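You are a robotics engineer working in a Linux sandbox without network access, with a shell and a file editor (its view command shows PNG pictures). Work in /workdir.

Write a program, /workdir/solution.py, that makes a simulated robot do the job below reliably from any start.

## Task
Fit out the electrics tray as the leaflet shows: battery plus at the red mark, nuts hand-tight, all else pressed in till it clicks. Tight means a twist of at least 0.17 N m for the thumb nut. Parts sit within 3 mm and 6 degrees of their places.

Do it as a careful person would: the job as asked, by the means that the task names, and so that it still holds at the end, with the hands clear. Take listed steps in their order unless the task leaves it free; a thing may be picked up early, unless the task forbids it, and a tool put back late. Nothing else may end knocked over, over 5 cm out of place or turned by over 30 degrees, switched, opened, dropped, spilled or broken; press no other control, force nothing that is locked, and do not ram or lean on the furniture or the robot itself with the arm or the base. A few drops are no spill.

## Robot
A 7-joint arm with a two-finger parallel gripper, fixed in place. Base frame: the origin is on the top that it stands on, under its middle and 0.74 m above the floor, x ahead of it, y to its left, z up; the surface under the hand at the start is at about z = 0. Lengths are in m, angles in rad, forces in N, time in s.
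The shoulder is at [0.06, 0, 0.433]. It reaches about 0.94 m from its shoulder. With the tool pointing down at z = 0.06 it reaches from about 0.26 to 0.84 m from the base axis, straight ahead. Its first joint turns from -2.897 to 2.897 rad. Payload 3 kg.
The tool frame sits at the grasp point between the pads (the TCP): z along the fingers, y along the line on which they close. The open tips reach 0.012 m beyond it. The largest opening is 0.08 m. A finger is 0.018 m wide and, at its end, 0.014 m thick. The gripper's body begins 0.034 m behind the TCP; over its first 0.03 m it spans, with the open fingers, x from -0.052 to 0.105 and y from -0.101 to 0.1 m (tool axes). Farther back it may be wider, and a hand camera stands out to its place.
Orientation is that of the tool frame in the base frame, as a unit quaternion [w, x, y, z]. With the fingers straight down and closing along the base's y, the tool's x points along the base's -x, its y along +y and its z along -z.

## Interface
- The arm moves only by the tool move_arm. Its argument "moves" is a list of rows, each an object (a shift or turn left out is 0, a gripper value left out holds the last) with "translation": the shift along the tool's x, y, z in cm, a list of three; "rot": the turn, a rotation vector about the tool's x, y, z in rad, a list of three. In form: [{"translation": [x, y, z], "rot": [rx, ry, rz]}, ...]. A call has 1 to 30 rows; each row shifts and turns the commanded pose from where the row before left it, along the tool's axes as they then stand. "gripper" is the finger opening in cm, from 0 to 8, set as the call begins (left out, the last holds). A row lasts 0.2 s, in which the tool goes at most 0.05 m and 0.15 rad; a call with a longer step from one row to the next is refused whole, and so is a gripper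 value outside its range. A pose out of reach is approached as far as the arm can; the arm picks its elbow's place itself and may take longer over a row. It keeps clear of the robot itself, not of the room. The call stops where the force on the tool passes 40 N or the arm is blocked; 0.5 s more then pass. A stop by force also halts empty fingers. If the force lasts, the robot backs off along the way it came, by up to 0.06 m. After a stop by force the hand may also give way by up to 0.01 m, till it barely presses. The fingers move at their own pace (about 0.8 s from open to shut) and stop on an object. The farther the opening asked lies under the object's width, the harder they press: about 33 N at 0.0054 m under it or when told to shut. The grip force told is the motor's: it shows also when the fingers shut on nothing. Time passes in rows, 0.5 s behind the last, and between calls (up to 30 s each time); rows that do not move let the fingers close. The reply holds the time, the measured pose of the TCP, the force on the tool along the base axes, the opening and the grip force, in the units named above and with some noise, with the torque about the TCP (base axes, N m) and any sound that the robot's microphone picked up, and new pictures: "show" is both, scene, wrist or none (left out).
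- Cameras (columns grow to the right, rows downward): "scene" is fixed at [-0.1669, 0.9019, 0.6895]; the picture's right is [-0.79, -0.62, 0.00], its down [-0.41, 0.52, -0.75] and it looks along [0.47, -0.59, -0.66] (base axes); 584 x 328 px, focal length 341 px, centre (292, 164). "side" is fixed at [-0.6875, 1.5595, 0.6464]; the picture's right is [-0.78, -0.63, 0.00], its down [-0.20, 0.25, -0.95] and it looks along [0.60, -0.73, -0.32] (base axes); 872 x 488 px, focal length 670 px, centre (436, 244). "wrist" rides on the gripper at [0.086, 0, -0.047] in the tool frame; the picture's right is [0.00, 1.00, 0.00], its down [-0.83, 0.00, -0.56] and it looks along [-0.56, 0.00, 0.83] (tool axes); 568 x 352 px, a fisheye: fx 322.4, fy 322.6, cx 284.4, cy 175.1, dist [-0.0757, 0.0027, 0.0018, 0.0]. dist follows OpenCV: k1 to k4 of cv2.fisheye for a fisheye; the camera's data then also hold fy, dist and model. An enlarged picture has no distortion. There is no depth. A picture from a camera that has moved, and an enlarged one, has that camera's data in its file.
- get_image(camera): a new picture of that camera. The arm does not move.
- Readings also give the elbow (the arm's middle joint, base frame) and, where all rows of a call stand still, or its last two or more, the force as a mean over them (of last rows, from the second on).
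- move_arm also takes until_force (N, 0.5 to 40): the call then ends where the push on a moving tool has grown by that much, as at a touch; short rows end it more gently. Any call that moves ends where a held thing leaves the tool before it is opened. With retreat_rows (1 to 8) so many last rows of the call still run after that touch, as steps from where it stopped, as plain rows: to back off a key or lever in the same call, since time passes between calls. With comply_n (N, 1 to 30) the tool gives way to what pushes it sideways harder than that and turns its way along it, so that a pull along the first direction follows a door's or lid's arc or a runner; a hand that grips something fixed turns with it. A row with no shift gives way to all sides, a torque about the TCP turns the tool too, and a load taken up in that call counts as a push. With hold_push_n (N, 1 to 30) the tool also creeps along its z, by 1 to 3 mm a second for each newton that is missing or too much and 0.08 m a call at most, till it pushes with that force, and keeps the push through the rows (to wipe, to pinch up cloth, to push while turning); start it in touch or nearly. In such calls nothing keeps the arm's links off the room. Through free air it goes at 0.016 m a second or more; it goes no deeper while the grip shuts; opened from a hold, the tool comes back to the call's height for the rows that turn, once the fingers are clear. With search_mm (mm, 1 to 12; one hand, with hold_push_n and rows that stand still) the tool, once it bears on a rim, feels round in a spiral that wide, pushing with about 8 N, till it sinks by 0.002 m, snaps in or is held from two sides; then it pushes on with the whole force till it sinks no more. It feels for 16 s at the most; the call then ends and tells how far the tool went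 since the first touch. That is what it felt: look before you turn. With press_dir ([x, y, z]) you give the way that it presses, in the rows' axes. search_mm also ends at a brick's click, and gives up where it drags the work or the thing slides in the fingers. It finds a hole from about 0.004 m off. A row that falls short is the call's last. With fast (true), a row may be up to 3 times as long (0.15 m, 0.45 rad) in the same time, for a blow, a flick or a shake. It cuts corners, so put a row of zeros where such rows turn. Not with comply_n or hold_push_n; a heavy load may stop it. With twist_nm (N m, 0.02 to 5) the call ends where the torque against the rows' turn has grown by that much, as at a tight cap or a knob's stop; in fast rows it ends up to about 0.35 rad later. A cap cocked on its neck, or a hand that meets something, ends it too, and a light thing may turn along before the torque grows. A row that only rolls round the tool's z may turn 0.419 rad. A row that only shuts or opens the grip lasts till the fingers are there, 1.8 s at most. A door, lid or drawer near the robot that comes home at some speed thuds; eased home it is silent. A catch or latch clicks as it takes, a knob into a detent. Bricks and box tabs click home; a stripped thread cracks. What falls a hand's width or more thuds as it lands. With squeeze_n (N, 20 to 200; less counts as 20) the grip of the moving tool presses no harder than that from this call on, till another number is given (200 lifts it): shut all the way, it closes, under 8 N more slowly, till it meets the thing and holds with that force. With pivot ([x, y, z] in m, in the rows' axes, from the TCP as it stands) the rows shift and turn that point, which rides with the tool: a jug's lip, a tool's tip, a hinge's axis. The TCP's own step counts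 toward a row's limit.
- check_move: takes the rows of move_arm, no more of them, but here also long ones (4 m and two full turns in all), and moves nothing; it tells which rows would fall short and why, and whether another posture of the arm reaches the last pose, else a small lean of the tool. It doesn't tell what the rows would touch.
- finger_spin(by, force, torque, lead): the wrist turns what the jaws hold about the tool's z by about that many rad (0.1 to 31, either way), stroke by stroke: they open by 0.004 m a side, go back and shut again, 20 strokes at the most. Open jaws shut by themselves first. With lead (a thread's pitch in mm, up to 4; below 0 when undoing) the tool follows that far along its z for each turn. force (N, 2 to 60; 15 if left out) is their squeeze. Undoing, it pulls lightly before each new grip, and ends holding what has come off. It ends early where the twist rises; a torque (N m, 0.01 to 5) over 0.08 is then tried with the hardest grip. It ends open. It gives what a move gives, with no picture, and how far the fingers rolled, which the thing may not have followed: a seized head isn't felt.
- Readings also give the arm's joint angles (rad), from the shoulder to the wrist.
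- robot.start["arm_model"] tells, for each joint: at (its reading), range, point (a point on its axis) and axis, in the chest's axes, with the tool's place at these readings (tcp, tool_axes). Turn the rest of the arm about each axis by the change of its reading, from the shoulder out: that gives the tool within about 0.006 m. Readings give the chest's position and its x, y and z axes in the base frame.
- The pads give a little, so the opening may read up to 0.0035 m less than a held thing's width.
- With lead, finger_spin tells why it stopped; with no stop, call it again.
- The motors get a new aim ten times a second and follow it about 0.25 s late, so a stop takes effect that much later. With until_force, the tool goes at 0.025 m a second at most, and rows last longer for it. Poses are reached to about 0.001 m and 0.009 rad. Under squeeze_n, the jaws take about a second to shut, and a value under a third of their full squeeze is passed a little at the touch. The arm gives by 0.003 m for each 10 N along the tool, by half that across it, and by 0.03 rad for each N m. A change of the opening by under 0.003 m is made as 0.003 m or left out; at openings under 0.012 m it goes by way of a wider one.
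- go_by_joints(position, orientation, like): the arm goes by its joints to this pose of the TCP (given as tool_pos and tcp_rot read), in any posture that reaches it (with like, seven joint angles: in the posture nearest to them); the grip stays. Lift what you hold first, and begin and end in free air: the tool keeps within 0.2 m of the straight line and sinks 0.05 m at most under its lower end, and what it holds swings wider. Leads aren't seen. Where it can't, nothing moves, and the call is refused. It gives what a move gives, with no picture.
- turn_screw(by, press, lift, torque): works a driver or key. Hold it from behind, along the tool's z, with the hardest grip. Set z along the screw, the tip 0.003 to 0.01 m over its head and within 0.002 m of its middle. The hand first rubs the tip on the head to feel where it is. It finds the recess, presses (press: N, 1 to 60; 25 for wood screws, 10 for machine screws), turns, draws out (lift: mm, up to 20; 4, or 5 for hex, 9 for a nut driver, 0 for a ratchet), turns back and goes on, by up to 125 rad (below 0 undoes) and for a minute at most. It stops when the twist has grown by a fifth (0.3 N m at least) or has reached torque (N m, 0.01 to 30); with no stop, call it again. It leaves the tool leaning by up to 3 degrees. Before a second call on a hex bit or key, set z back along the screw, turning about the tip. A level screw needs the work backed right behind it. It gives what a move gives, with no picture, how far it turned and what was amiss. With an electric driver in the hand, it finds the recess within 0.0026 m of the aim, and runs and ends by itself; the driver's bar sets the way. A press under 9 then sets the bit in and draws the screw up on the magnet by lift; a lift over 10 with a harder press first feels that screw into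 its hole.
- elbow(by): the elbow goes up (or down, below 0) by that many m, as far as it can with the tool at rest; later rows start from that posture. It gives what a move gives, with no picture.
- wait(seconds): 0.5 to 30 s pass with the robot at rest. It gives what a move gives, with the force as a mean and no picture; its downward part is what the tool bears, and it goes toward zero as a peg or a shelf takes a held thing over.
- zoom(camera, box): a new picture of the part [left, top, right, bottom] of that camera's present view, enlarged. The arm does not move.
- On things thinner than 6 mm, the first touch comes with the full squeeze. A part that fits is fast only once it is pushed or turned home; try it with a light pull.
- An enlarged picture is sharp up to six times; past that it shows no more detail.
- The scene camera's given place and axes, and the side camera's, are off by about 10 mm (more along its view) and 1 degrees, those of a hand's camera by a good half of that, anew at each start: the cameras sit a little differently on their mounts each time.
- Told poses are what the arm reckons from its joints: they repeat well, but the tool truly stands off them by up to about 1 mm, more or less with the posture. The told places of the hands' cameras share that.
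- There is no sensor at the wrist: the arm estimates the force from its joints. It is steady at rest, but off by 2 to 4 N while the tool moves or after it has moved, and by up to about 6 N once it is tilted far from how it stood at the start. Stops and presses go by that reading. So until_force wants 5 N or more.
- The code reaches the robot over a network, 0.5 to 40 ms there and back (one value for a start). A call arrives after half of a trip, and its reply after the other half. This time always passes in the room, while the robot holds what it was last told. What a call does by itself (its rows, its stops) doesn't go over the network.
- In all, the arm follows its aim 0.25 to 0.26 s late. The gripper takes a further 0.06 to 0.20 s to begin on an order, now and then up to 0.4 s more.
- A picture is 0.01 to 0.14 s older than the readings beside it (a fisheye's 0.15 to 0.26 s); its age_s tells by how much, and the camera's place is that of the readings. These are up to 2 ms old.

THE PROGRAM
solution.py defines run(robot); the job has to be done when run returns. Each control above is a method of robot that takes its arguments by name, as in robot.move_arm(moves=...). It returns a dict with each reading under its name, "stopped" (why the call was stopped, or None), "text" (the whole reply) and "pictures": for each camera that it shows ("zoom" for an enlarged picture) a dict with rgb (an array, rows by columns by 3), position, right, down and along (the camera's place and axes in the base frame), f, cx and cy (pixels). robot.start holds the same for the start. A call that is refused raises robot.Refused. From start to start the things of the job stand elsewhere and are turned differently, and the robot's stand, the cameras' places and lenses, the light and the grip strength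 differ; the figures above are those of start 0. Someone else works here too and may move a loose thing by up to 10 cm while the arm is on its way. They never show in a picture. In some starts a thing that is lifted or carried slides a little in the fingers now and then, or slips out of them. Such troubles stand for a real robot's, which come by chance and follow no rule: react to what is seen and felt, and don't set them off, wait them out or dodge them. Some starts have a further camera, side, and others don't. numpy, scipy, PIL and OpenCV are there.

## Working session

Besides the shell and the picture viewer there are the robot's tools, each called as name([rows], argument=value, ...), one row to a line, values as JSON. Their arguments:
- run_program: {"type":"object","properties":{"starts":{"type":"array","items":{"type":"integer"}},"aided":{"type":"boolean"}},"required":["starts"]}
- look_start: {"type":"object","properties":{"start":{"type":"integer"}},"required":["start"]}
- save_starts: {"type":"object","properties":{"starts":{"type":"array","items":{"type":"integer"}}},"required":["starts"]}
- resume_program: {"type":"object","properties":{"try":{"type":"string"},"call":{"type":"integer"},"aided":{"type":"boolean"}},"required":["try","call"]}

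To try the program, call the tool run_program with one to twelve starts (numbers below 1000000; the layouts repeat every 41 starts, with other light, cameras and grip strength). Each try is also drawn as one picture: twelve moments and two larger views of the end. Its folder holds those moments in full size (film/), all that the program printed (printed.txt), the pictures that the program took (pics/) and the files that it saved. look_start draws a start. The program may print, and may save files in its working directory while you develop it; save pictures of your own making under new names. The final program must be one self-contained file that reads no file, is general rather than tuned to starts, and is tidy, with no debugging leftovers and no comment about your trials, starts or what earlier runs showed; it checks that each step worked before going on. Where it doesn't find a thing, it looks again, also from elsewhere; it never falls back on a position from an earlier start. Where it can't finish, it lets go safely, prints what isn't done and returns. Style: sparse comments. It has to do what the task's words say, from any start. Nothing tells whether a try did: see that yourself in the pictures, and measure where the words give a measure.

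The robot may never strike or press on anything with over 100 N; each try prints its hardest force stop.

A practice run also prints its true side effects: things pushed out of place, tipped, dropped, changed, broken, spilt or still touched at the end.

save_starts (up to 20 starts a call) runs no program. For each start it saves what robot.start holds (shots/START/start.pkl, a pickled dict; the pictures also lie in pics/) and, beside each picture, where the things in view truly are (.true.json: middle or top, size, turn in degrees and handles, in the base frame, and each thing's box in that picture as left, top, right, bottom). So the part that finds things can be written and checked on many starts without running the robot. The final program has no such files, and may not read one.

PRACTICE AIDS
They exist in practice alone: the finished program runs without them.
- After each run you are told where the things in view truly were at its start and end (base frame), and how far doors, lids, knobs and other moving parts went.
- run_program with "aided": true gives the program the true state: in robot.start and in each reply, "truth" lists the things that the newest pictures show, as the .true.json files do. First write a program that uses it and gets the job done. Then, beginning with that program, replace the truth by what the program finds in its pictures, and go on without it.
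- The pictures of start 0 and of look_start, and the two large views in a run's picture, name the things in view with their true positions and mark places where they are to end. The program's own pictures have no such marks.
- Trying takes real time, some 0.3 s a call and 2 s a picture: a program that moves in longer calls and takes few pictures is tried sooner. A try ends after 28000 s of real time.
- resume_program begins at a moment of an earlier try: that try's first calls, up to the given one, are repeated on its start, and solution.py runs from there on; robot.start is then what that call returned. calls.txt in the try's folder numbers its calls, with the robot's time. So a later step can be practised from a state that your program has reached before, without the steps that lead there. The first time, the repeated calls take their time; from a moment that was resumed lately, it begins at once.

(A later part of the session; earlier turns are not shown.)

```bash
cd /workdir; cat src/80_fitter.py
```

```text
# ---------------------------------------------------------------- handling the parts

TIGHT = 0.17
NUT_HOME = 114.0
DITHER = [(0, 0), (0, 0), (1.3, 0), (-1.3, 0), (0, 1.2), (0, -1.2), (2.4, 0), (-2.4, 0)]


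def flush(kind, G, width):
    """The grip once the closing fingers have turned the part onto a pair of faces about this far apart."""
    held = inv(G)
    R = held[:3, :3]
    faces = np.r_[R.T, -R.T]
    if kind.round:
        faces = np.array([R[:, 2], -R[:, 2], unit(EYE[1] - R[:, 2] * R[1, 2])])
    face = min(faces, key=lambda n: angle_between(n, EYE[1]) + min(abs(np.ptp(kind.span(n @ R)) - width - 1.3) / 12, 0.5))
    held = moved(held, np.r_[0, 0, 0, unit(np.cross(face, EYE[1])) * angle_between(face, EYE[1])], kind.centre)
    reach = carry(held, kind.corners)[:, 1]
    return inv(shifted(held, -EYE[1] * (reach.max() + reach.min()) / 2))


def breadth(part):
    by_blades = part.kind in FUSES.values() and carry(inv(part.G), part.kind.corners[:8])[:, 2].min() > TIP - 1.2
    return np.ptp((BLADES if by_blades and abs(part.G[1, 1]) > 0.9 else part.kind).span(part.G[:3, 1]))


def upright(T, foot):
    return pose(foot, rot(2, np.arctan2(T[1, 0], T[0, 0])))


class Handler(Lookout):
    """Picks parts up, sets them down and pushes them."""

    def __init__(self, robot):
        super().__init__(robot)
        self.held = None

    def opening(self, P, width, way, obstacles):
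        """How far to open the fingers round a part: as wide as the room beside it bears."""
        least = passage(P[None], width, way, obstacles)[0]
        for spare in (6, 4.5, 3.2, 2.2, 1.5):
            if passage(P[None], width, way, obstacles, spare=spare)[0] <= max(least + 0.1, tightness(spare)):
                break
        return min(width + 2 * spare, 80)

    def hover(self, P, way=UP, height=HOVER, extra=0.0):
        """Goes to where the tool can come straight down on P from, or up to extra higher."""
        self.shun(P)
        A = shifted(P, way * height)
        for more in (extra, extra / 2, 0) if extra else [0]:
            L = shifted(A, UP * more)
            q = self.posture(P, [A, L], self.fixed)[0]
            if q is not None and (not more or min(self.gaps(q[None])) > 6):
                break
        else:
            raise Trouble('a place is out of reach')
        if norm(L[:3, 3] - self.arm.T[:3, 3]) > 25 or abs(q - self.arm.q).max() > 0.3:
            self.travel(L, q)
        elif not self.arm.line(L, 10):
            raise Trouble('the arm was stopped on its way')
        self.failed = self.failed[:-1]

    def descend(self, P, way=UP, gap=4.0, past=0.0):
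        """Comes down on P, the last part slowly; returns how far it is left short."""
        self.inspected = None
        aim = self.arm.approach(P, way, gap)
        if aim is not None:
            self.arm.feel(shifted(aim, -way * past), 5.5, 1.3)
        return (self.arm.T[:3, 3] - P[:3, 3]) @ way

    def withdraw(self, way=UP, far=HOVER):
        """Backs off in a straight line, short of the robot's stand and the leaflet."""
        T = shifted(self.arm.T, np.outer(np.linspace(0, far, 12), way))
        room = clearance(fingers(0, self.arm.width) + HAND + self.load, T, self.scenery).min(1)
        self.arm.line(T[np.cumprod(room > min(room[0], 4) - 1).sum() - 1], 8)

    def balk(self, plan, far):
        self.withdraw(plan.way, far)
        self.recheck(plan.part)
        raise Trouble('the fingers met something beside the ' + plan.part.kind.name)

    def retarget(self, plan):
        """The pinch on the part as it is seen from over it, or None if it has to be planned anew."""
        part, kind = plan.part, plan.part.kind
        before, tight = part.T, self.arm.width - plan.width < 8
        view = self.glance(part, carry(self.arm.T, 1.15 * self.seams().p) if tight else ())
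        if not self.sighted(part, [view]):
            return None
        if kind.round:
            turn = spin(np.cross(before[:3, 2], part.T[:3, 2]))
            part.T = kind.placed(turn @ before[:3, :3], kind.middle(part.T))
        P = part.T @ plan.G
        planned, now = passage(np.array([plan.P, P]), plan.width, plan.way, self.around(part))
        if now > planned + 2.5:
            if difference(kind, part.T, before) < 0.5:
                self.shun(plan.P)
            return None
        return shifted(P, -P[:3, 1] * self.play(view)) if tight else P

    def pick(self, plan):
        part, kind, arm = plan.part, plan.part.kind, self.arm
        arm.grip(self.opening(plan.P, plan.width, plan.way, self.around(part)))
        self.hover(plan.P, plan.way, extra=0.7 * kind.radius)
        P = self.retarget(plan)
        if P is None:
            return False
        self.shun(P)
        part.sure = False
        arm.line(shifted(P, plan.way * HOVER), 10)
        depth = carry(part.T, kind.corners)[:, 2].max() - fingers(arm.width, arm.width).at(P).corners()[:, 2].min()
        short = self.descend(P, plan.way, np.clip(depth + 1, 4, 14))
        if short > 2.5:
            self.balk(plan, HOVER - min(short, 20))
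        if arm.stopped:
            arm.nudge(UP * 0.4)
        opening, G = arm.width, inv(part.T) @ arm.T
        arm.grip(0)
        if arm.stopped:
            arm.nudge(UP * 0.8)
            arm.grip(0)
        part.G = flush(kind, G, arm.width)
        if not -4.2 < arm.width - breadth(part) < 2 + 4 * (not plan.flush) or arm.width < 0.9:
            part.misses = min(part.misses + (arm.width < 0.9), 2)
            arm.grip(opening)
            self.withdraw(plan.way)
            raise Trouble('the fingers missed the ' + kind.name)
        if part.seat:
            part.seat.part, part.seat.clicked, part.seat = None, False, None
        self.held, self.load = part, kind.boxes.at(inv(part.G))
        part.T, part.mirages, part.misses = None, Boxes(), 0
        arm.feel(shifted(arm.goal, plan.way * 12), 9 + 5 * (kind is BATTERY), 2.5)
        self.withdraw(plan.way, HOVER - 8)
        self.check_hold()
        if arm.stopped and arm.T[2, 3] < P[2, 3] + 10:
            self.release(arm.T @ inv(part.G), False)
            raise Trouble('the %s is stuck' % kind.name)
        self.failed = self.failed[:-1]
        return True

    def check_hold(self):
        part = self.held
        if self.arm.lost:
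            self.arm.grip(0)
        if self.arm.width < 0.9:
            part.last = part.kind.middle(self.arm.T @ inv(part.G))
            self.held, self.load, part.moves, part.parks = None, Boxes(), 0, 0
            raise Trouble('the %s slipped from the fingers' % part.kind.name)
        if self.arm.width < breadth(part) - 6:
            part.G = flush(part.kind, part.G, self.arm.width)

    def look_at_load(self, points=(), loose=False):
        """Finds the grip on the held part; if it shows badly, also from higher up, before another background."""
        part, kind, grips = self.held, self.held.kind, []
        for attempt in range(2):
            if attempt:
                self.withdraw(far=20)
            self.check_hold()
            corners = carry(self.arm.T @ inv(part.G), kind.centre + (kind.corners - kind.centre) * 1.3)
            view = self.look(np.r_[corners, np.reshape(points, (-1, 3))], 0.28 + kind.radius / 600)
            grips.append(self.in_hand(view, part, loose))
            if grips[0][1] > (1.12 if kind in FUSES.values() else 0.9):
                break
        part.G = max(grips, key=lambda grip: grip[1])[0]
        self.load = kind.boxes.at(inv(part.G))
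        return view

    def release(self, T, sure=True):
        part, arm = self.held, self.arm
        arm.grip(self.opening(arm.T, breadth(part), UP, self.around(part)))
        self.held, self.load, part.T = None, Boxes(), T
        self.note(part, T, sure)
        self.withdraw(far=HOVER + 0.5 * part.kind.radius)

    def set_down(self, end, seat):
        part, arm = self.held, self.arm
        T = self.free_spot(part, end, breadth(part), arm.T[:3, 3], seat)
        self.hover(T @ part.G, height=20)
        self.look_at_load(T[:3, 3] + CORNERS * (20, 20, 0))
        P = T @ part.G
        level = clearance(fingers(arm.width, arm.width + 12) + HAND, P, GROUND).min() > -0.8
        if not level:
            P = pose(P[:3, 3], arm.T[:3, :3])
            P = shifted(P, UP * (part.kind.lowest(T) - part.kind.lowest(P @ inv(part.G))))
        arm.line(shifted(P, UP * 20), 10)
        for height, force, step in ((4, 7, 4), (-2.5, 5.5, 1.3)):
            self.check_hold()
            arm.feel(shifted(P, UP * height), force, step)
        self.check_hold()
        short = arm.T[2, 3] - P[2, 3]
        arm.line(shifted(arm.T, UP * 0.3))
        part.moves += 1
        self.release(pose((arm.T @ inv(part.G))[:3, 3] * (1, 1, 0) + UP * T[2, 3], T[:3, :3]),
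                     level and short < 2.5 and level_with(part.kind, T)[1] < 0.05)

    def push(self, plan):
        part, arm = plan.part, self.arm
        arm.grip(0)
        self.hover(plan.P, plan.way)
        self.shun(plan.P)
        part.sure = False
        if self.descend(plan.P, plan.way, 10) > 2.5:
            self.balk(plan, 20)
        if arm.stopped:
            arm.nudge(UP * 0.6)
        start, along = arm.T[:3, 3], unit(plan.push)
        arm.feel(shifted(arm.goal, plan.push), 10, 3)
        self.note(part, shifted(part.T, along * max(norm(arm.T[:3, 3] - start) - 2.5, 0)), False)
        arm.nudge(-along * 3)
        self.withdraw(plan.way if passage(arm.T[None], 0, UP, self.around(part), spare=0)[0] > 3 else UP)

    def slide(self, plan):
        part, arm = plan.part, self.arm
        arm.grip(plan.width)
        self.hover(plan.P, plan.way)
        self.look(part.kind.middle(part.T) + CORNERS * (30, 30, 10))
        self.shun(plan.P)
        part.sure = False
        if self.descend(plan.P, plan.way, 4, 3) > 2.5:
            self.balk(plan, 20)
        start = arm.T
        arm.rub(plan.path)
        self.note(part, shifted(arm.T @ inv(start) @ part.T, UP * (start[2, 3] - arm.T[2, 3])), False)
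        self.withdraw(plan.way if passage(arm.T[None], plan.width, UP, self.around(part), spare=0)[0] > 3 else UP)


class Fitter(Handler):
    """Fills the seats."""

    def __init__(self, robot):
        super().__init__(robot)
        self.steps, self.wanted, self.tight = leaflet(), self.parts[0], False

    def align_seat(self, seat, view):
        """A cap's seat goes with the battery."""
        battery = self.parts[0]
        patch = Patch(view, seat.T[:3, 3], 90, 'grey', 0.3, self.boxes(battery) + self.load.at(self.arm.T), 'red')
        T = fit(BATTERY.shape, [patch], battery.T, [0.8, 0.8, 0.3, 1e-5, 1e-5, 0.01], (2, 1.5, 1, 0.7))
        seat.T[:2, 3] = carry(T, [(-40 if seat.kind is RED_CAP else 40, -9, 0)])[0, :2]

    def line_up(self, end, goal, loose=False):
        """Looks at the held part over its goal; returns the tool's end pose, or None if the grip does not allow it."""
        part = self.held
        room, height = self.goal_costs(part, goal, part.G[None])[2], goal.entry + 12 - end[2, 3]
        planned = room((end @ part.centred)[None], breadth(part))[0]
        self.hover(end @ part.G, height=height)
        mouth = goal.T[:3, 3] * (1, 1, 0) + UP * goal.entry
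        view = self.look_at_load(mouth + CORNERS * (part.kind.radius + 20) * (1, 1, 0), loose)
        if part.kind in (RED_CAP, BLACK_CAP):
            self.align_seat(goal, view)
            end[:2, 3] = goal.T[:2, 3]
        for lift in (0, 0.7, 1.4) if isinstance(goal, Slot) else [0]:
            if room(shifted(end @ part.centred, UP * lift)[None], breadth(part))[0] < min(planned + 2.5, 16):
                P = shifted(end @ part.G, UP * lift)
                self.arm.line(shifted(P, UP * (height - lift)), 10)
                return P
        return None

    def park(self, end, slot):
        """Stands the held fuse in a slot; tells whether that worked."""
        part, planned, P = self.held, end @ self.held.G, self.line_up(end, slot)
        if P is None:
            self.shun(planned)
            return False
        self.descend(P, gap=max(slot.entry + 0.5 - end[2, 3], 1))
        self.check_hold()
        if (self.arm.T @ inv(part.G))[2, 3] > slot.entry - 1.5:
            self.withdraw(far=10)
            self.shun(P)
            return False
        part.moves, part.parks = part.moves + 1, part.parks + 1
        self.release(upright(end, slot.T[:3, 3]), False)
        return True

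    def drive(self, P, seat):
        """Pushes the held part into its seat; returns how far it is left short."""
        arm, depth = self.arm, seat.entry - seat.T[2, 3]
        aim = arm.approach(P, UP, depth + 1)
        self.check_hold()
        if aim is not None and not seat.clicks:
            arm.feel(shifted(aim, -UP * 3), 7 + 4 * (seat.kind is BATTERY), 2)
        elif aim is not None and arm.feel(shifted(aim, UP * min(6, depth)), 9, 2) < 3:
            self.check_hold()
            arm.line(shifted(aim, -UP * 8), 1.2, until_force=16)
            if arm.clicked and arm.T[2, 3] > P[2, 3]:
                arm.line(shifted(aim, -UP * 8), 1.2, until_force=11)
            elif not arm.clicked and arm.T[2, 3] < P[2, 3] + 6 and seat.kind not in FUSES.values():
                arm.line(shifted(aim, -UP * 12), 1.2, until_force=31)
        return arm.T[2, 3] - P[2, 3]

    def grope(self, P, seat):
        """Feels round for the seat with the held part; returns how far it is left short."""
        arm, level = self.arm, self.arm.T[2, 3]
        arm.line(arm.T, hold_push_n=10, search_mm=3, press_dir=(-arm.T[2, :3]).tolist())
        if seat.clicks and not arm.clicked and arm.T[2, 3] < level - 2:
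            arm.line(shifted(arm.T, UP * (P[2, 3] - 8 - arm.T[2, 3])), 1.2, until_force=16)
        return arm.T[2, 3] - P[2, 3]

    def insert(self, end, seat):
        """Puts the held part into its seat; tells whether that worked."""
        part, kind, arm = self.held, self.held.kind, self.arm
        fuse, depth, bottomed = kind in FUSES.values(), seat.entry - seat.T[2, 3], 0
        arm.sounds.clear()
        for attempt, offset in enumerate(DITHER[:8 if fuse else 4]):
            P = self.line_up(end, seat, attempt > 0)
            if P is None:
                return False
            short = self.drive(shifted(P, unit(P[:3, :2].T * (1, 1, 0)).T @ offset), seat)
            if short > 2 and not arm.clicked and attempt % 2 and not fuse:
                short = self.grope(P, seat)
            self.check_hold()
            bottomed += abs(short) < 1.2
            upended = (kind is NUT and short < -2.2) or (kind is COVER and short > 15 and attempt > 2)
            slid = seat.clicks and kind is not COVER and short < -3
            if arm.clicked or bottomed > 2 or (short < 2 and not (fuse or upended or slid)):
                arm.line(shifted(arm.T, UP * 0.3))
                seat.clicked, seat.tries = arm.clicked, 0
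                self.release(upright(end, (arm.T @ inv(part.G))[:3, 3] * (1, 1, 0) + UP * seat.T[2, 3]))
                self.sighted(part)
                return True
            self.withdraw(far=max(depth + 12 - short, 8))
            if upended:
                part.G = kind.flip @ part.G
                return False
            if short < -2.5:
                part.G = shifted(part.G, UP * short)
            elif short > depth + 2.5 and attempt == 1 and not fuse and kind is not COVER:
                part.G = shifted(part.G, UP * (short - depth))
        self.shun(P)
        return False

    def pry(self, trapped):
        """Stands a fuse up in its pocket with the blades of the one that is held."""
        arm, part = self.arm, self.held
        for attempt in range(4):
            self.inspect(trapped)
            if not trapped.trapped or (attempt and self.make_way(trapped)):
                return
            lever = Lever(part.kind, trapped)
            plan = self.ending(part, breadth(part), lever)
            P = self.line_up(plan.end.copy(), lever) if plan.goal is lever else None
            if P is None:
                return
            trapped.sure = False
            if self.descend(P, gap=5) < 1.5:
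                start = arm.goal
                for offset in lever.arc():
                    arm.line(shifted(start, offset), 1.5, until_force=20)
            self.withdraw()
            self.check_hold()

    def helper_for(self, trapped):
        """The fuse that is handiest to pry with."""
        def effort(part):
            fitted = any(seat.takes(part.T) for seat in self.steps[0] if seat.kind is part.kind)
            cost = self.pinch(part, part.T, None, goals=[Lever(part.kind, trapped)]).cost
            if cost == np.inf:
                cost = 8 + min(self.pinch(part, part.T, None, skew=False).cost, 30) + 4 * (part.T[2, 2] < 0.6)
            return cost - 4 * (part.moves > 0) + 20 * fitted + 3 * part.setbacks

        spare = [part for part in self.parts if part.kind in FUSES.values() and part.T is not None and not part.trapped]
        if not spare:
            raise Trouble('there is nothing to pry the %s up with' % trapped.kind.name)
        return min(spare, key=effort)

    def deliver(self, seat, plan=None):
        """Takes the held part towards the seat, or else sets it down."""
        part = self.held
        for goal in [seat] * (3 if part.kind in FUSES.values() else 2) + [None]:
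            plan = plan or self.ending(part, breadth(part), goal)
            if plan.cost == np.inf:
                raise Trouble('there is no way to put down the ' + part.kind.name)
            if not plan.goal:
                return self.set_down(plan.end, seat)
            if isinstance(plan.goal, Lever):
                return self.pry(plan.goal.trapped)
            if (self.insert if plan.goal is seat else self.park)(plan.end.copy(), plan.goal):
                return
            plan = None

    def upright_over(self, point, width, part):
        """The easiest pose of the tool, fingers down, at a point."""
        P = pose(point, tool(around(24)))
        costs = 0.15 * norm(P[:, :3, 0] - self.arm.T[:3, 0]) + passage(P, width, UP, self.around(part), spare=0)
        best, _ = cheapest(costs, [lambda i: self.strain(P[i])])
        if best is None:
            raise Trouble('there is no room over the ' + part.kind.name)
        return P[best]

    def press(self, part, seat):
        """Presses a part home with shut fingers; tells whether it went all the way."""
        arm, kind = self.arm, part.kind
        top = seat.T[:3, 3] + UP * (kind.top + TIP)
        raised = max(carry(part.T, kind.corners)[:, 2].max() + TIP - top[2], 0)
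        P = self.upright_over(top, 0, part)
        arm.grip(0)
        self.hover(P, height=raised + 15)
        arm.sounds.clear()
        aim = arm.approach(P, UP, raised + 2)
        for force in (20, 32) if seat.clicks else [12]:
            if aim is not None and not arm.clicked:
                arm.line(shifted(aim, -UP * 13), 1.2, until_force=force)
        short = arm.T[2, 3] - top[2]
        seat.clicked |= arm.clicked
        self.withdraw(far=HOVER + 0.5 * kind.radius)
        self.inspected = None
        part.T = upright(part.T, seat.T[:3, 3] + UP * short * (short > 1.5 and not arm.clicked))
        self.sighted(part)
        return abs(short) < 1.5

    def screw(self, seat):
        """Turns a nut some way down its stud, with the fingers above the battery's posts; tells whether it is tight."""
        part, arm = seat.part, self.arm
        P = self.upright_over(seat.T[:3, 3] * (1, 1, 0) + UP * (max(part.T[2, 3] + 6.5, 124) + TIP), 33, part)
        arm.grip(34)
        self.hover(P, height=18)
        self.look(seat.T[:3, 3] + CORNERS * (45, 45, 0))
        if self.descend(P, gap=9) > 2:
            self.withdraw(far=15)
            raise Trouble('the fingers met something beside a nut')
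        rolled, hard = arm.twirl(np.clip(2 * PI * (part.T[2, 3] - NUT_HOME) + 6, 6, 15))
        part.T = upright(part.T, np.r_[seat.T[:2, 3], max(part.T[2, 3] - rolled / 2 / PI, NUT_HOME)])
        tight = part.T[2, 3] < NUT_HOME + 0.5 and (arm.twist() > TIGHT or hard)
        self.withdraw()
        return tight

    def tighten(self, seats):
        """Turns the nuts by turns, so that the bar stays level, till each is tight beside the other."""
        firm = []
        for seat in seats * 10:
            try:
                if self.screw(seat):
                    firm.append(seat)
            except Trouble as trouble:
                print('Setback:', trouble)
                self.recover()
            if len(firm) > 2 and set(firm[1:]) == set(seats):
                self.tight = True
                return
        raise Trouble('the nuts did not come tight')

    def finish(self, part, seat):
        """Sees to a part that has entered its seat. One that does not click is taken out again, twice at the most."""
        seat.tries += 1
        home = seat.has(part.T) and (seat.clicked or not seat.clicks)
        if not home and part.kind is not NUT:
            home = self.press(part, seat) or seat.clicked
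        if home and seat.clicks and not seat.clicked and seat.doubts < 2:
            seat.tries, seat.doubts = 3, seat.doubts + 1
        elif home and part.sure and seat.has(part.T):
            part.seat, seat.part, self.failed = seat, part, self.failed[:0]
            self.tight &= part.kind not in (BAR, NUT)
            if part.kind in FUSES.values():
                part.T = seat.T

    def advance(self, seat):
        """Takes one step towards filling the seat."""
        self.slots = {}
        if self.held:
            return self.deliver(next((s for s in [seat] + self.steps[0] if s.kind is self.held.kind and not s.part), None))
        for part in self.parts:
            if part.T is None and part.last is not None:
                return self.hunt(part)
        part = min((p for p in self.parts if p.kind is seat.kind and not p.seat), key=lambda p: p.remoteness(seat))
        self.wanted = part
        if part.T is None:
            return self.hunt(part)
        if not part.sure:
            return self.inspect(part)
        if seat.takes(part.T) and seat.tries < 3:
            return self.finish(part, seat)
        seat.clicked = False
        undone = [s for seats in itertools.takewhile(lambda seats: seat not in seats, self.steps) for s in seats if not s.part]
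        if undone and part.moves:
            return self.fill(undone[0])
        self.act(*self.plan_for(part, None if undone else seat))

    def plan_for(self, part, seat):
        """The next step for a part, and the seat that whatever is picked up in it is bound for."""
        plan = None
        if part.trapped and self.pinch(part, part.T, seat).cost > 20:
            plan = self.make_way(part)
            if not plan:
                helper = self.helper_for(part)
                part, seat = helper, Lever(helper.kind, part)
        plan = plan or self.next_step(part, seat)
        if plan.cost == np.inf and part.setbacks > 1:
            plan = self.clearing(part)
        if plan.cost == np.inf:
            part.sure = False
            raise Trouble('there is no way to take hold of the ' + part.kind.name)
        return plan, seat if plan.part is part else None

    def act(self, plan, seat):
        if not plan.part.sure or (not hasattr(plan, 'G') and plan.part is not self.inspected):
            self.inspect(plan.part)
        elif plan.path is not None:
            self.slide(plan)
        elif plan.push is not None:
            self.push(plan)
        elif self.pick(plan):
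            if not plan.flush:
                self.look_at_load(loose=True)
            self.deliver(seat, plan if plan.flush else None)

    def fill(self, seat):
        setbacks = 0
        for _ in range(30):
            if seat.part or setbacks > 5:
                break
            try:
                self.advance(seat)
            except (Trouble, self.robot.Refused) as trouble:
                print('Setback:', trouble)
                setbacks += 1
                self.wanted.setbacks += 1
                self.recover()

    def recover(self):
        if self.held:
            try:
                self.check_hold()
            except Trouble as trouble:
                print('Setback:', trouble)
        if min(self.gaps(self.arm.q[None])) < 6:
            self.withdraw(far=20)

    def review(self, seats):
        """Looks over filled seats; one whose part is not in it counts as empty again."""
        centre, views = np.mean([seat.T[:3, 3] for seat in seats], 0), []
        corners = np.concatenate([seat.kind.boxes.at(seat.T).corners() for seat in seats])
        points = corners + 20 * np.sign(corners - centre)
        for bearing in (-PI / 2, 0, PI):
            if len(views) < 2:
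                views += self.look_from(bearing, centre, 130 + np.ptp(points[:, 0]) * 0.6, points, 0.4)
        self.inspected = None
        for seat in seats:
            part, T = seat.part, seat.part.T
            if not (self.sighted(part, views, [0] if part.kind is COVER else [0, 3.2]) and seat.has(part.T)):
                self.inspect(part)
            if part.T is None or not seat.has(part.T):
                part.seat, seat.part, seat.tries = None, None, 0
            else:
                part.T = T

    def prepare(self):
        self.find_tray()
        self.loose = ANYWHERE
        if not self.take_stock(self.calibrate(), WORKPLACE):
            self.survey_anew()
        self.loose = Boxes()

    def complete(self, seats, review):
        for attempt in range(3):
            trapped = [part.kind for part in self.parts if part.trapped]
            for seat in sorted(seats, key=lambda seat: seat.kind not in trapped):
                self.fill(seat)
            nuts = [seat for seat in seats if seat.kind is NUT and seat.part]
            if len(nuts) == 2 and not self.tight:
                self.tighten(nuts)
            if review and attempt < 2 and all(seat.part for seat in seats):
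                self.review(seats)
            if all(seat.part for seat in seats):
                return
        raise Trouble('a step could not be finished')

    def retire(self):
        """Lays down what is still held and takes the hand clear."""
        for _ in range(3):
            try:
                if self.held:
                    self.deliver(None)
                self.travel(*self.viewpoint(TRAY_MIDDLE, 400, self.bearings()[0], 0.45, PI))
                return
            except (Trouble, self.robot.Refused):
                self.recover()
        if self.held:
            self.arm.feel(shifted(self.arm.T, -UP * self.arm.T[2, 3]), 6, 3)
            self.release(self.arm.T @ inv(self.held.G), False)

    def work(self):
        self.prepare()
        for seats in self.steps:
            self.complete(seats, seats is self.steps[0])
        self.complete([seat for seats in self.steps[1:] for seat in seats if seat.clicks], True)
```

```bash
cd /workdir; cat src/70_lookout.py src/50_station.py
```

```text
# ---------------------------------------------------------------- keeping track of the parts

STOCK = ([BATTERY, COVER, IGNITION, FLASHER, REGULATOR, RELAY, RELAY, BAR, NUT, NUT, RED_CAP, BLACK_CAP]
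         + [FUSES[amps] for amps in (30, 15, 10, 10, 20, 5)])
ANYWHERE = Boxes.span((-500, 500), (-200, 230), (0, 115))


def difference(kind, A, B):
    """How far apart two poses of a part put its corners."""
    return norm(carry(A, kind.corners)[:, None] - carry(B, kind.corners)).min(1).max()


def slot_poses(kind, T):
    """The ways in which a fuse may lean, if it stands in a slot."""
    for x, y, foot, _ in SLOTS if kind in FUSES.values() and T[2, 2] > 0.8 else ():
        if norm(kind.middle(T)[:2] - (x, y)) < 6:
            poses = pose((x, y, 7), rot(1, steps(1, 1 / 3) * (0.45 if foot == PLATE_TOP else 0.28))) @ pose(-7 * UP)
            return shifted(poses, np.outer(foot - kind.lowest(poses), UP))
    return []


class Lookout(Planner):
    def __init__(self, robot):
        super().__init__(robot)
        self.parts = [Part(kind) for kind in STOCK]
        self.inspected = None
        self.surveys = 0

    def look(self, points, grain=0.3):
        """A view of the points; the arm's frame is set right by it."""
        self.arm.base = self.nominal
        view = self.shoot(points, grain)
        self.arm.base = self.relate(view, self.boxes() + self.load.at(self.arm.T)) @ self.nominal
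        slip = (carry(self.arm.base @ inv(self.nominal), [view.middle])[0] - view.middle) * (1, 1, 0)
        self.nominal = shifted(self.nominal, 0.5 * slip * (norm(slip) > 1.8))
        return view

    def look_from(self, bearing, centre, distance, points, grain=0.3):
        try:
            self.travel(*self.viewpoint(centre, distance, bearing))
        except Trouble:
            return []
        return [self.look(points, grain)]

    def bearings(self):
        present = np.arctan2(self.arm.T[1, 0], self.arm.T[0, 0])
        roomy = 1 if self.arm.q[6] > -0.8 else -1
        return present + roomy * np.array([0, 2.1, 4.2, 1.0])

    def note(self, part, T, sure):
        """The clear cover looks alike from both sides, so it is taken to lie as it did before."""
        if part.kind is COVER and T[:3, 2] @ (UP if part.T is None else part.T[:3, 2]) < 0:
            T = T @ COVER.flip
        part.T, part.last, part.sure = T, part.kind.middle(T), sure

    def seek(self, part, views, region, least=0.42):
        """Searches the views for a part; a pose is offered only once till a close look has confirmed it."""
        find = search(part.kind, views, region, self.scenery + self.boxes() + part.mirages)
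        if find and find.share > least + 0.08 * part.misses:
            self.note(part, find.T, find.share > 0.72 and find.resting and part.kind is not NUT)
            part.mirages += part.kind.boxes.at(find.T)

    def take_stock(self, views, region, least=0.42):
        """Searches for the missing parts; tells whether all are found."""
        for view in views:
            self.relate(view, self.boxes())
        for part in self.parts:
            if part.T is None:
                self.seek(part, views, region, least)
        return all(part.T is not None for part in self.parts)

    def survey_anew(self):
        """Looks over the bench, and over the whole table if that leaves a part missing or in doubt."""
        self.loose, self.arm.base = ANYWHERE, self.nominal
        self.surveys += 1
        turn = 0.7 * (-1) ** self.surveys
        try:
            views = self.survey(turn)
            if not self.take_stock(views, WORKPLACE, 0.6):
                self.take_stock(views + self.survey(turn, -250.0) + self.survey(turn, 270.0), TABLE)
        finally:
            self.loose = Boxes()

    def views_round(self, place, height):
        """Two wide views of a place, round which things of this height may stand anywhere."""
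        centre, views = place * (1, 1, 0) + 20 * UP, []
        self.loose = Boxes.block(260, 260, (0, height), *place[:2])
        for bearing in self.bearings():
            if len(views) < 2:
                views += self.look_from(bearing, centre, 300, centre + CORNERS * (140, 140, 0), 0.45)
        self.loose = Boxes()
        return views

    def recheck(self, part):
        """Makes sure of the loose parts near one, since any of them may have been moved up to it."""
        centre = part.kind.middle(part.T)
        near = [p for p in self.parts if p is not part and p.T is not None and not p.seat
                and p.kind.boxes.at(p.T).distance(centre).min() < 130]
        views = near and self.views_round(centre, 60)
        for other in near:
            sure = other.sure
            if views and self.sighted(other, views):
                other.sure = sure
            else:
                self.inspect(other)

    def hunt(self, part):
        """Looks for a lost part round its last place, then everywhere."""
        if part.last is not None:
            last, part.last = part.last, None
            views = self.views_round(last, 30 + 2 * part.kind.radius)
            self.seek(part, views, np.repeat(last[:2], 2) + (-135, 135, -135, 135))
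        if part.T is None:
            self.survey_anew()
        if part.T is None:
            part.mirages, part.misses = Boxes(), 0
            raise Trouble('the %s was not found' % part.kind.name)

    def patches(self, part, views):
        kind = part.kind
        return patches_round(kind, views, kind.middle(part.T), kind.radius + 6, self.scenery + FITTINGS + self.boxes(part))

    def locate(self, part, views):
        """The part near the place where it is thought to be."""
        kind, known, patches = part.kind, self.scenery + self.boxes(part), self.patches(part, views)
        if not patches:
            return None
        best = best_of(kind, [refine(kind, patches, T, True, 2.5, 0.3) for T in slot_poses(kind, part.T)], known)
        if best and best.share > 0.62:
            return best
        x, y, _ = centre = kind.middle(part.T)
        far = 14 + kind.radius
        best = settle(kind, patches, part.T)
        for enough, attempt in ((0.85, lambda: search_near(kind, views, centre, 14, known)),
                                (0.72, lambda: search_by_colour(kind, views, (x - far, x + far, y - far, y + far), known))):
            if best.share < enough:
                best = max(best, attempt() or best, key=lambda find: find.score)
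        if kind is NUT:
            best = max(best, settle(kind, patches, best.T @ kind.flip), key=lambda find: find.score)
        return best

    def inspect(self, part):
        """Looks closely at a part from several sides; one that is not there counts as lost."""
        kind, centre, views, find = part.kind, part.kind.middle(part.T), [], None
        points = centre + CORNERS * (kind.radius + 22) * (1, 1, 0.5)
        for bearing in self.bearings():
            views += self.look_from(bearing, centre, 130 + 1.7 * kind.radius, points, 0.3 + kind.radius / 600)
            if len(views) > 1:
                find = self.locate(part, views)
                if len(views) > 2 or not find or not 0.4 < find.share < 0.7:
                    break
        if not find or find.share < 0.5 + 0.12 * part.misses:
            if part.misses:
                mirage = kind.boxes.at(part.T)
                part.mirages += Boxes(mirage.T, mirage.h + 4)
            part.T, part.sure = None, False
            return
        self.note(part, find.T, True)
        self.inspected = part
        if not part.misses:
            part.mirages = Boxes()
        for other in self.parts:
            if other is not part and other.T is not None and not other.seat:
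                patches = other.kind.boxes.at(other.T).distance(centre).min() < kind.radius + 25 and self.patches(other, views)
                find = patches and settle(other.kind, patches, other.T)
                if find and find.share > 0.65:
                    self.note(other, find.T, other.sure)

    def glance(self, part, also=()):
        points = part.kind.middle(part.T) + CORNERS * (part.kind.radius + 20) * (1, 1, 0.4)
        return self.look(np.r_[points, np.reshape(also, (-1, 3))], 0.3 + part.kind.radius / 400)

    def sighted(self, part, views=None, lifts=(0,)):
        """Tells whether the part lies as thought, by a look from where the hand is; small shifts are taken over."""
        kind = part.kind
        patches = self.patches(part, views or [self.glance(part)])
        find = patches and max((refine(kind, patches, shifted(part.T, UP * lift), True, rise=0.05) for lift in lifts),
                               key=lambda find: find.score)
        if find and not find.hidden and find.share > 0.55 and difference(kind, find.T, part.T) < 4 + kind.radius / 20:
            self.note(part, find.T, True)
        else:
            part.sure = part is self.inspected and (not find or find.hidden or find.share > 0.38)
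        return part.sure

    def seams(self):
        shape = Shape(1)
        for side in (-1, 1):
            start = np.array([9, side * (self.arm.width / 2 + 9.3), -2])
            shape.edge(start, start + 10 * UP, EYE[0], EYE[0], -side * EYE[1], shape.FLAT, True)
        return shape

    def play(self, view):
        """How far the pair of fingers stands off the tool's middle, by the seams behind their pads."""
        seams, hand = self.seams(), self.arm.T
        patch = Patch(view, hand[:3, 3], self.arm.width / 2 + 25, 'bright', 0.15)
        patch.blockers = Boxes()
        off, = align(seams, [patch], lambda x: [inv(view.T) @ hand @ pose(EYE[1] * x)], [1.5], (2, 1.2, 0.7))
        good, due = support(seams, [patch], hand @ pose(EYE[1] * off))
        return np.clip(off, -1.3, 1.3) * (good > max(0.65 * due, 6))

    def in_hand(self, view, part, loose=False):
        """The grip on a held part and how well the view bears it out. It may have slid, but deeper in only if loose."""
        kind, hand, held = part.kind, self.arm.T, inv(part.centred)
        size = np.clip(kind.radius / 11.5, 1, 2.3)
        pads = fingers(self.arm.width - 1.2, self.arm.width).at(hand)
        patch = Patch(view, kind.middle(hand @ held), kind.radius + 12 * size, kind.colour, 0.15 * size, pads, kind.accent)
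        to_camera = inv(view.T) @ hand
        sight = unit((kind.middle(held) - inv(to_camera)[:3, 3]) * (1, 0, 1))
        axes = np.array([sight, EYE[1], np.cross(sight, EYE[1])])

        def attempt(start):
            def place(x):
                return moved(start, np.r_[x[:3] @ axes, x[3:]], kind.centre)

            spread, reaches = (0.8, 0.8, 0.8, 0.02, 0.04, 0.02), np.sqrt(size) * np.array([1.5, 1, 0.6, 0.4])
            found = place(align(kind.shape, [patch], lambda x: [to_camera @ place(x)], spread, reaches))
            counts = support(kind.shape, [patch], hand @ found), snugness(kind.shape, patch, hand @ found, 0.15 * size)
            slide, turn = (kind.middle(found) - kind.middle(held)) / size, norm(spin_of(found[:3, :3] @ held[:3, :3].T))
            unlikely = (0.36 if loose else 1) * (1.2 * turn + 0.08 * max(-slide[2] - 0.7, 0)) + 0.16 * np.tanh(norm(slide[::2]) / 2)
            return sum(good / max(due, 1.5 * kind.radius) for good, due in counts) - unlikely, found

        def best_of_moves(origin, moves):
            return max((attempt(moved(origin, move, kind.centre)) for move in moves), key=lambda item: item[0])

        slides = grid(size * steps(6.75, 0.75), steps(1.2, 1.2), size * steps(6.75, 0.75))
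        turns = grid([0], steps(0.3, 0.1) if loose else steps(0.06, 0.06), [0])
        poses = np.array([moved(held, np.r_[0, 0, 0, turn], kind.centre) for turn in turns])
        votes, moves = patch.sweep(kind.shape, hand @ poses, slides @ axes @ hand[:3, :3].T, 0.5 * size), [np.zeros(6)]
        votes[:, (slides @ axes[:, 2] < -2.5 * size) & (not loose)] = -np.inf
        for _ in range(9):
            i, j = np.unravel_index(votes.argmax(), votes.shape)
            moves.append(np.r_[slides[j] @ axes, turns[i]])
            votes[:, norm((slides - slides[j]) / (2.5, 1.5, 1.2)) < size] = -np.inf
        found = best_of_moves(held, moves)[1]
        found = best_of_moves(found, [np.r_[size * far * sight, 0, 0, 0] for far in steps(6, 1.2)])[1]
        score, found = best_of_moves(found, [(0, y, 0, 0, turn, 0) for y in steps(1.3, 1.3) for turn in steps(0.12, 0.12)])
        return (inv(found) if score > 0.55 else part.G), score
# ---------------------------------------------------------------- moving about and looking

BERTH = 22.0


class Station:
    """The arm and its camera at the bench."""

    def __init__(self, robot):
        self.robot = robot
        self.arm = Arm(robot)
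        self.joints = self.arm.joints
        self.lens = robot.start['pictures']['wrist']
        self.mount = inv(self.arm.told) @ View([self.lens], None, 0).mount
        self.correction = np.eye(4)
        self.gains = np.ones(3, np.float32)
        self.fixed = self.scenery = STAND
        self.leaflet = LEAFLET_ANYWHERE
        self.loose = Boxes()
        self.load = Boxes()

    def obstacles(self):
        return self.fixed + self.loose

    def arm_clearance(self, q, obstacles=None):
        centres, radii = self.joints.balls(q)
        obstacles = self.obstacles() if obstacles is None else obstacles
        return (obstacles.distance(carry(self.arm.base, centres)).min(-1) - radii).min(-1)

    def posture(self, T, also=(), obstacles=None, margin=12):
        """The easiest clear posture at T from which the other poses can be reached, and its strain."""
        to_base = inv(self.arm.base)
        q = self.joints.postures(to_base @ T)
        strain = self.joints.strain(q)
        for _ in range(5):
            if not len(q) or strain.min() > 3:
                break
            best = strain.argmin()
            way = [q[best]]
            for other in also:
                way.append(self.joints.follow(way[-1], to_base @ other))
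                if way[-1] is None or self.joints.slack(way[-1]) < 0.04:
                    break
            else:
                if self.arm_clearance(np.array(way), obstacles).min() > margin:
                    return way[-1], float(self.joints.strain(np.array(way)).max())
            keep = abs(q - q[best]).max(1) > 0.35
            q, strain = q[keep], strain[keep]
        return None, np.inf

    def gaps(self, q):
        """The room round the hand and round the arm's links in each posture."""
        movers = fingers(self.arm.width, self.arm.width) + HAND + self.load
        T = self.arm.base @ self.joints.forward(q)
        return clearance(movers, T, self.obstacles(), BERTH).min(1), np.minimum(self.arm_clearance(q), BERTH)

    def hazard(self, a, b):
        """The cost of swinging between two postures: for passing close to things, and for carrying a load high."""
        length = abs(b - a).max()
        count = 6 + max(14 * length, norm(self.joints.forward(a) - self.joints.forward(b)).sum() / 25)
        q = a + np.linspace(0, 1, int(count))[:, None] * (b - a)
        hand, links = self.gaps(q)
        if hand.min() < min(hand[0], hand[-1], 7) - 1.5 or links.min() < min(links[0], links[-1], 14) - 3:
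            return np.inf
        p = self.joints.forward(q)[:, :3, 3]
        chord = np.linspace(p[0], p[-1], 20)
        if norm(p[:, None] - chord).min(1).max() > 170 or p[:, 2].min() < chord[:, 2].min() - 40:
            return np.inf
        due = np.minimum(hand[0] + 0.15 * norm(p - p[0]), hand[-1] + 0.15 * norm(p - p[-1]))
        height = bool(len(self.load.h)) * max(p[:, 2].mean() - 80, 0)
        return 0.5 * (np.minimum(due, BERTH) - hand - 1).clip(0).max() + length * height / 100

    def raised(self, q, height):
        T = self.arm.base @ self.joints.forward(q)
        if T[2, 3] >= height:
            return q
        outward = unit((T[:3, 3] - self.arm.base[:3, 3]) * (1, 1, 0))
        for out in (0, 50, 110, -60):
            up = self.joints.follow(q, inv(self.arm.base) @ shifted(T, UP * (height - T[2, 3]) + outward * out))
            if up is not None and self.joints.slack(up) > 0.02:
                return up
        return q

    def aside(self, q):
        """The nearest posture level with q from which the hand can rise."""
        for far, heading in [(0, 0), *grid((30, 60, 100, 150), around(8))]:
            side = self.joints.follow(q, shifted(self.joints.forward(q), far * rot(2, heading)[:, 0]))
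            if side is not None and self.joints.slack(side) > 0.02:
                if self.hazard(q, side) + self.hazard(side, self.raised(side, 150)) < np.inf:
                    return side
        return q

    def stopovers(self, ends):
        ends = [*map(self.aside, ends), ends.mean(0)]
        stops = [self.raised(end, height) for end in ends for height in (0, 115, 150, 200, 280, 380)]
        for end, (shoulder, elbow) in itertools.product(ends, ((0, 2.1), (-0.45, 2.4))):
            stops += [np.r_[end[0], shoulder, 0, elbow, end[4:]], np.r_[end[0], shoulder, 0, elbow, 0, 1.1, end[6]]]
        stops = np.unique(stops, axis=0)
        return stops[np.minimum(*self.gaps(stops)) > 5]

    def above(self, q):
        """The posture straight over q, as little higher as gives the hand room to swing, and how much higher it is."""
        ways, lifts = [q], (0, 10, 22, 36, 52, 70)
        for lift in lifts[1:]:
            up = self.joints.follow(ways[-1], shifted(self.joints.forward(q), UP * lift))
            if up is None or self.joints.slack(up) < 0.04:
                break
            ways.append(up)
        room = np.minimum(*self.gaps(np.array(ways)))
        best = np.where(np.cumprod(room > min(room[0], 4) - 0.5), np.minimum(room, 10), -np.inf).argmax()
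        return ways[best], lifts[best]

    def route(self, q, barred):
        """The postures on the way to q, which is as low as is safe and has none of the barred legs."""
        stops = np.array([self.arm.q, q])
        if barred or self.hazard(*stops) > 0.8:
            stops = np.r_[stops, self.stopovers(stops)]
        costs = abs(stops[:, None] - stops).max(-1) + 0.5
        for leg in barred:
            costs[np.ix_(*[abs(stops - end).max(1) < 0.2 for end in leg])] = np.inf
        known = set()
        while True:
            before = dijkstra(np.where(costs < np.inf, costs, 0), indices=0, return_predecessors=True)[1]
            if before[1] < 0:
                raise Trouble('there is no clear way to a place')
            way = [1]
            while way[0] != 0:
                way.insert(0, before[way[0]])
            legs = [leg for leg in zip(way, way[1:]) if leg not in known]
            if not legs:
                return stops[way[1:]]
            for i, j in legs:
                costs[i, j] += self.hazard(stops[i], stops[j])
                known.add((i, j))

    def travel(self, T, q):
        """Goes through free air to T, which the posture q reaches."""
        rise, (q, lift), barred = self.above(self.arm.q)[1], self.above(q), []
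        if rise:
            self.arm.nudge(UP * rise, 15)
        while len(barred) < 25:
            way = self.route(q, barred)
            for left, stop in zip(range(len(way))[::-1], way):
                if not self.arm.swing(stop, None if left else shifted(T, UP * lift)):
                    barred.append((self.arm.q, stop))
                    break
            else:
                if not lift or self.arm.line(T, 12):
                    return
                break
        raise Trouble('the arm found no way to a place')

    def camera(self, T):
        return T @ self.mount @ self.correction

    def zoom(self, boxes):
        self.arm.rest()
        pictures = [self.robot.zoom(camera='wrist', box=box)['pictures']['zoom'] for box in boxes]
        return self.register(View(pictures, self.arm.told, self.arm.width))

    def register(self, view):
        view.T = self.arm.base @ view.mount @ self.correction
        view.gains = self.gains
        view.blockers = fingers(view.opening, view.opening).at(self.arm.base @ view.told)
        return view

    def shoot(self, points, grain=0.5):
        """A view that takes in the points, with pixels of at most about grain mm."""
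        p = carry(inv(self.camera(self.arm.T)), points)
        xy = np.clip(p[:, :2] / np.maximum(p[:, 2:], 10), (-0.7, -0.58), (0.7, 0.5))
        lo, extent = xy.min(0), np.maximum(np.ptp(xy, axis=0), 0.05)
        counts = np.ceil(extent / (540 * grain / max(p[:, 2].mean(), 40)))
        half = max(0.525 * (extent / counts).max(), 0.14)
        boxes = []
        for tile in grid(*map(range, counts.astype(int))):
            corners = lo + extent * (tile + 0.5) / counts + half * grid((-1, 1), (-1, 1))
            theta = np.arctan(norm(corners))
            radius = theta * (1 + self.lens['dist'][0] * theta ** 2) * self.lens['f']
            uv = unit(corners) * radius[:, None] + (self.lens['cx'], self.lens['cy'])
            u, v = np.clip(uv, 0, self.lens['rgb'].shape[1::-1]).round().T
            boxes.append([int(u[:2].max()), int(v[::2].max()), int(u[2:].min()), int(v[1::2].min())])
        view = self.zoom(boxes)
        view.middle = np.mean(points, 0)
        return view

    def relate(self, view, blockers=Boxes()):
        """Sets the view right by the bench's edges in it; returns the correction."""
        patch = Patch(view, view.middle, 600, 'bright', blockers=blockers)
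        near, far = (fit(BENCH, [patch], np.eye(4), [spread, spread, 0.8] + [0.002] * 3, reaches, view.middle)
                     for spread, reaches in ((0.8, (2, 1.5, 1, 0.7)), (3, (5, 3.5, 2, 1.2, 0.7))))
        drift = inv(far if support(BENCH, [patch], far)[0] > 1.2 * support(BENCH, [patch], near)[0] + 25 else near)
        view.T, view.blockers = drift @ view.T, view.blockers.at(drift)
        return drift

    def viewpoint(self, target, distance, bearing, slant=0.55, freedom=0.8):
        """A clear pose from which the camera sees the target from about this bearing and slant."""
        turn, lower, above, far = grid(steps(freedom, 0.2), (0, -0.15, 0.2), (0.15, 0, 0.3), (1, 1.25, 1.55, 2)).T
        R = tool(bearing + turn + PI, 0.6 - slant - lower - above)
        sight = (rot(2, bearing + turn) @ rot(1, slant + lower))[:, :, 2]
        eyes = target + sight * (distance * far)[:, None]
        T = pose(eyes - R @ self.mount[:3, 3], R)
        cost = abs(turn) + 1.5 * abs(lower) + 2 * abs(above - 0.15) + 1.5 * (far - 1)
        obstacles = self.obstacles()
        movers = fingers(self.arm.width, self.arm.width) + HAND + self.load
        cost += 9 * (clearance(movers, T, obstacles, 25).min(1) < 25)
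        cost += 2 * obstacles.hide(target + sight * 22, eyes)
        best = (8, None, None)
        for i in np.argsort(cost):
            if cost[i] >= best[0]:
                break
            q, strain = self.posture(T[i], margin=25)
            best = min(best, (cost[i] + strain, T[i], q), key=lambda item: item[0])
        if best[1] is None:
            raise Trouble('no place to look from')
        return best[1:]

    def find_tray(self):
        def overlook(azimuth):
            T = pose(rot(2, azimuth) @ (390, 0, 400), tool(azimuth, 0.45))
            self.travel(T, self.posture(T)[0])

        if self.arm.T[2, 3] < 330:
            self.arm.nudge(UP * (330 - self.arm.T[2, 3]))
        for azimuth in (0.2, 0.9, -0.6, -1.4, 1.6):
            overlook(azimuth)
            for T in tray_candidates(self.zoom([[0, 0, *self.lens['rgb'].shape[1::-1]]])):
                if 250 < norm(T[:2, 3]) < 700 and T[0, 3] > 0:
                    overlook(np.arctan2(T[1, 3], T[0, 3]))
                    T, share = tray_in(self.shoot(carry(T, TRAY_CORNERS), 1), T)
                    if share > 0.4:
                        return self.set_board(T)
        raise Trouble('the tray was not found')

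    def set_board(self, T):
        """T is the board's pose in the robot's frame."""
        middle = carry(T, [TRAY_MIDDLE])[0]
        R = rot(2, np.arctan2(T[1, 0], T[0, 0]))
        self.arm.base = inv(pose((middle - R @ TRAY_MIDDLE) * (1, 1, 0), R))
        self.nominal = self.arm.base
        self.furnish(self.leaflet)

    def furnish(self, leaflet):
        self.leaflet, stand = leaflet, STAND.at(self.nominal)
        self.scenery = stand if leaflet is LEAFLET_ANYWHERE else stand + leaflet
        self.furniture = FITTINGS + ROOM + leaflet + stand
        self.fixed = GROUND + self.furniture

    def survey(self, turn=0.0, y=20.0):
        """Views of a band along the table, from both sides."""
        views = []
        for x, bearing in ((-330, 0), (-330, PI), (0, PI), (0, 0), (330, PI), (330, 0)):
            try:
                self.travel(*self.viewpoint(np.array([x, y, 10]), 400, bearing + turn, 0.45))
            except Trouble:
                continue
            views.append(self.shoot(grid((x - 200, x + 200), (y - 250, y + 225), [10]), 0.55))
        return views

    def calibrate(self):
        """Finds the camera's true place on the hand and the board's on the table; returns a survey."""
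        views, trays = [], []
        for bearing in (-PI / 2, PI, PI / 2, 0, 2.4, -0.8, 0.8, -2.4):
            aside = rot(2, bearing)[:, 1] * 70 * (-1) ** len(views)
            try:
                self.travel(*self.viewpoint(TRAY_MIDDLE + aside, 280, bearing, 0.45, 0.4))
            except Trouble:
                continue
            view = self.shoot(TRAY_CORNERS)
            T, share = tray_in(view, np.eye(4))
            if share > 0.4:
                views.append(view)
                trays.append(inv(view.T) @ T)
            if len(views) == 4:
                break
        if len(views) < 3:
            raise Trouble('the tray could not be measured')

        def board(x):
            return pose((x[6], x[7], 0), rot(2, x[8]))

        def place(x):
            return inv(self.arm.base @ np.array([view.mount for view in views]) @ moved(np.eye(4), x)) @ board(x)

        def adopt(x):
            self.correction = moved(np.eye(4), x)
            self.set_board(inv(self.arm.base) @ board(x))
            for view in views:
                self.register(view)
            x[6:] = 0

        spread = np.array([6, 6, 12, 0.015, 0.015, 0.015, 30, 30, 0.1])
        probes = TRAY_MIDDLE + grid((-90, 90), (-50, 50), [0])
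        x = np.zeros(9)
        for _ in range(3):
            miss = [carry(place(x + d), probes).ravel() for d in np.r_[[0 * x], np.diag(spread * 1e-3)]]
            J, r = np.transpose(miss[1:] - miss[0]) * 1e3, miss[0] - carry(np.array(trays), probes).ravel()
            x += np.linalg.solve(J.T @ J + np.eye(9), -J.T @ r - x / spread) * spread
        adopt(x)
        self.gains = white_balance(views)
        survey = self.survey()
        views += survey
        patches = [Patch(view, view.middle, 600, 'bright') for view in views]
        adopt(align(BENCH, patches, place, spread, (5, 4, 3, 2, 1.5, 1, 0.7), x))
        self.furnish(leaflet_in(survey))
        return survey
```

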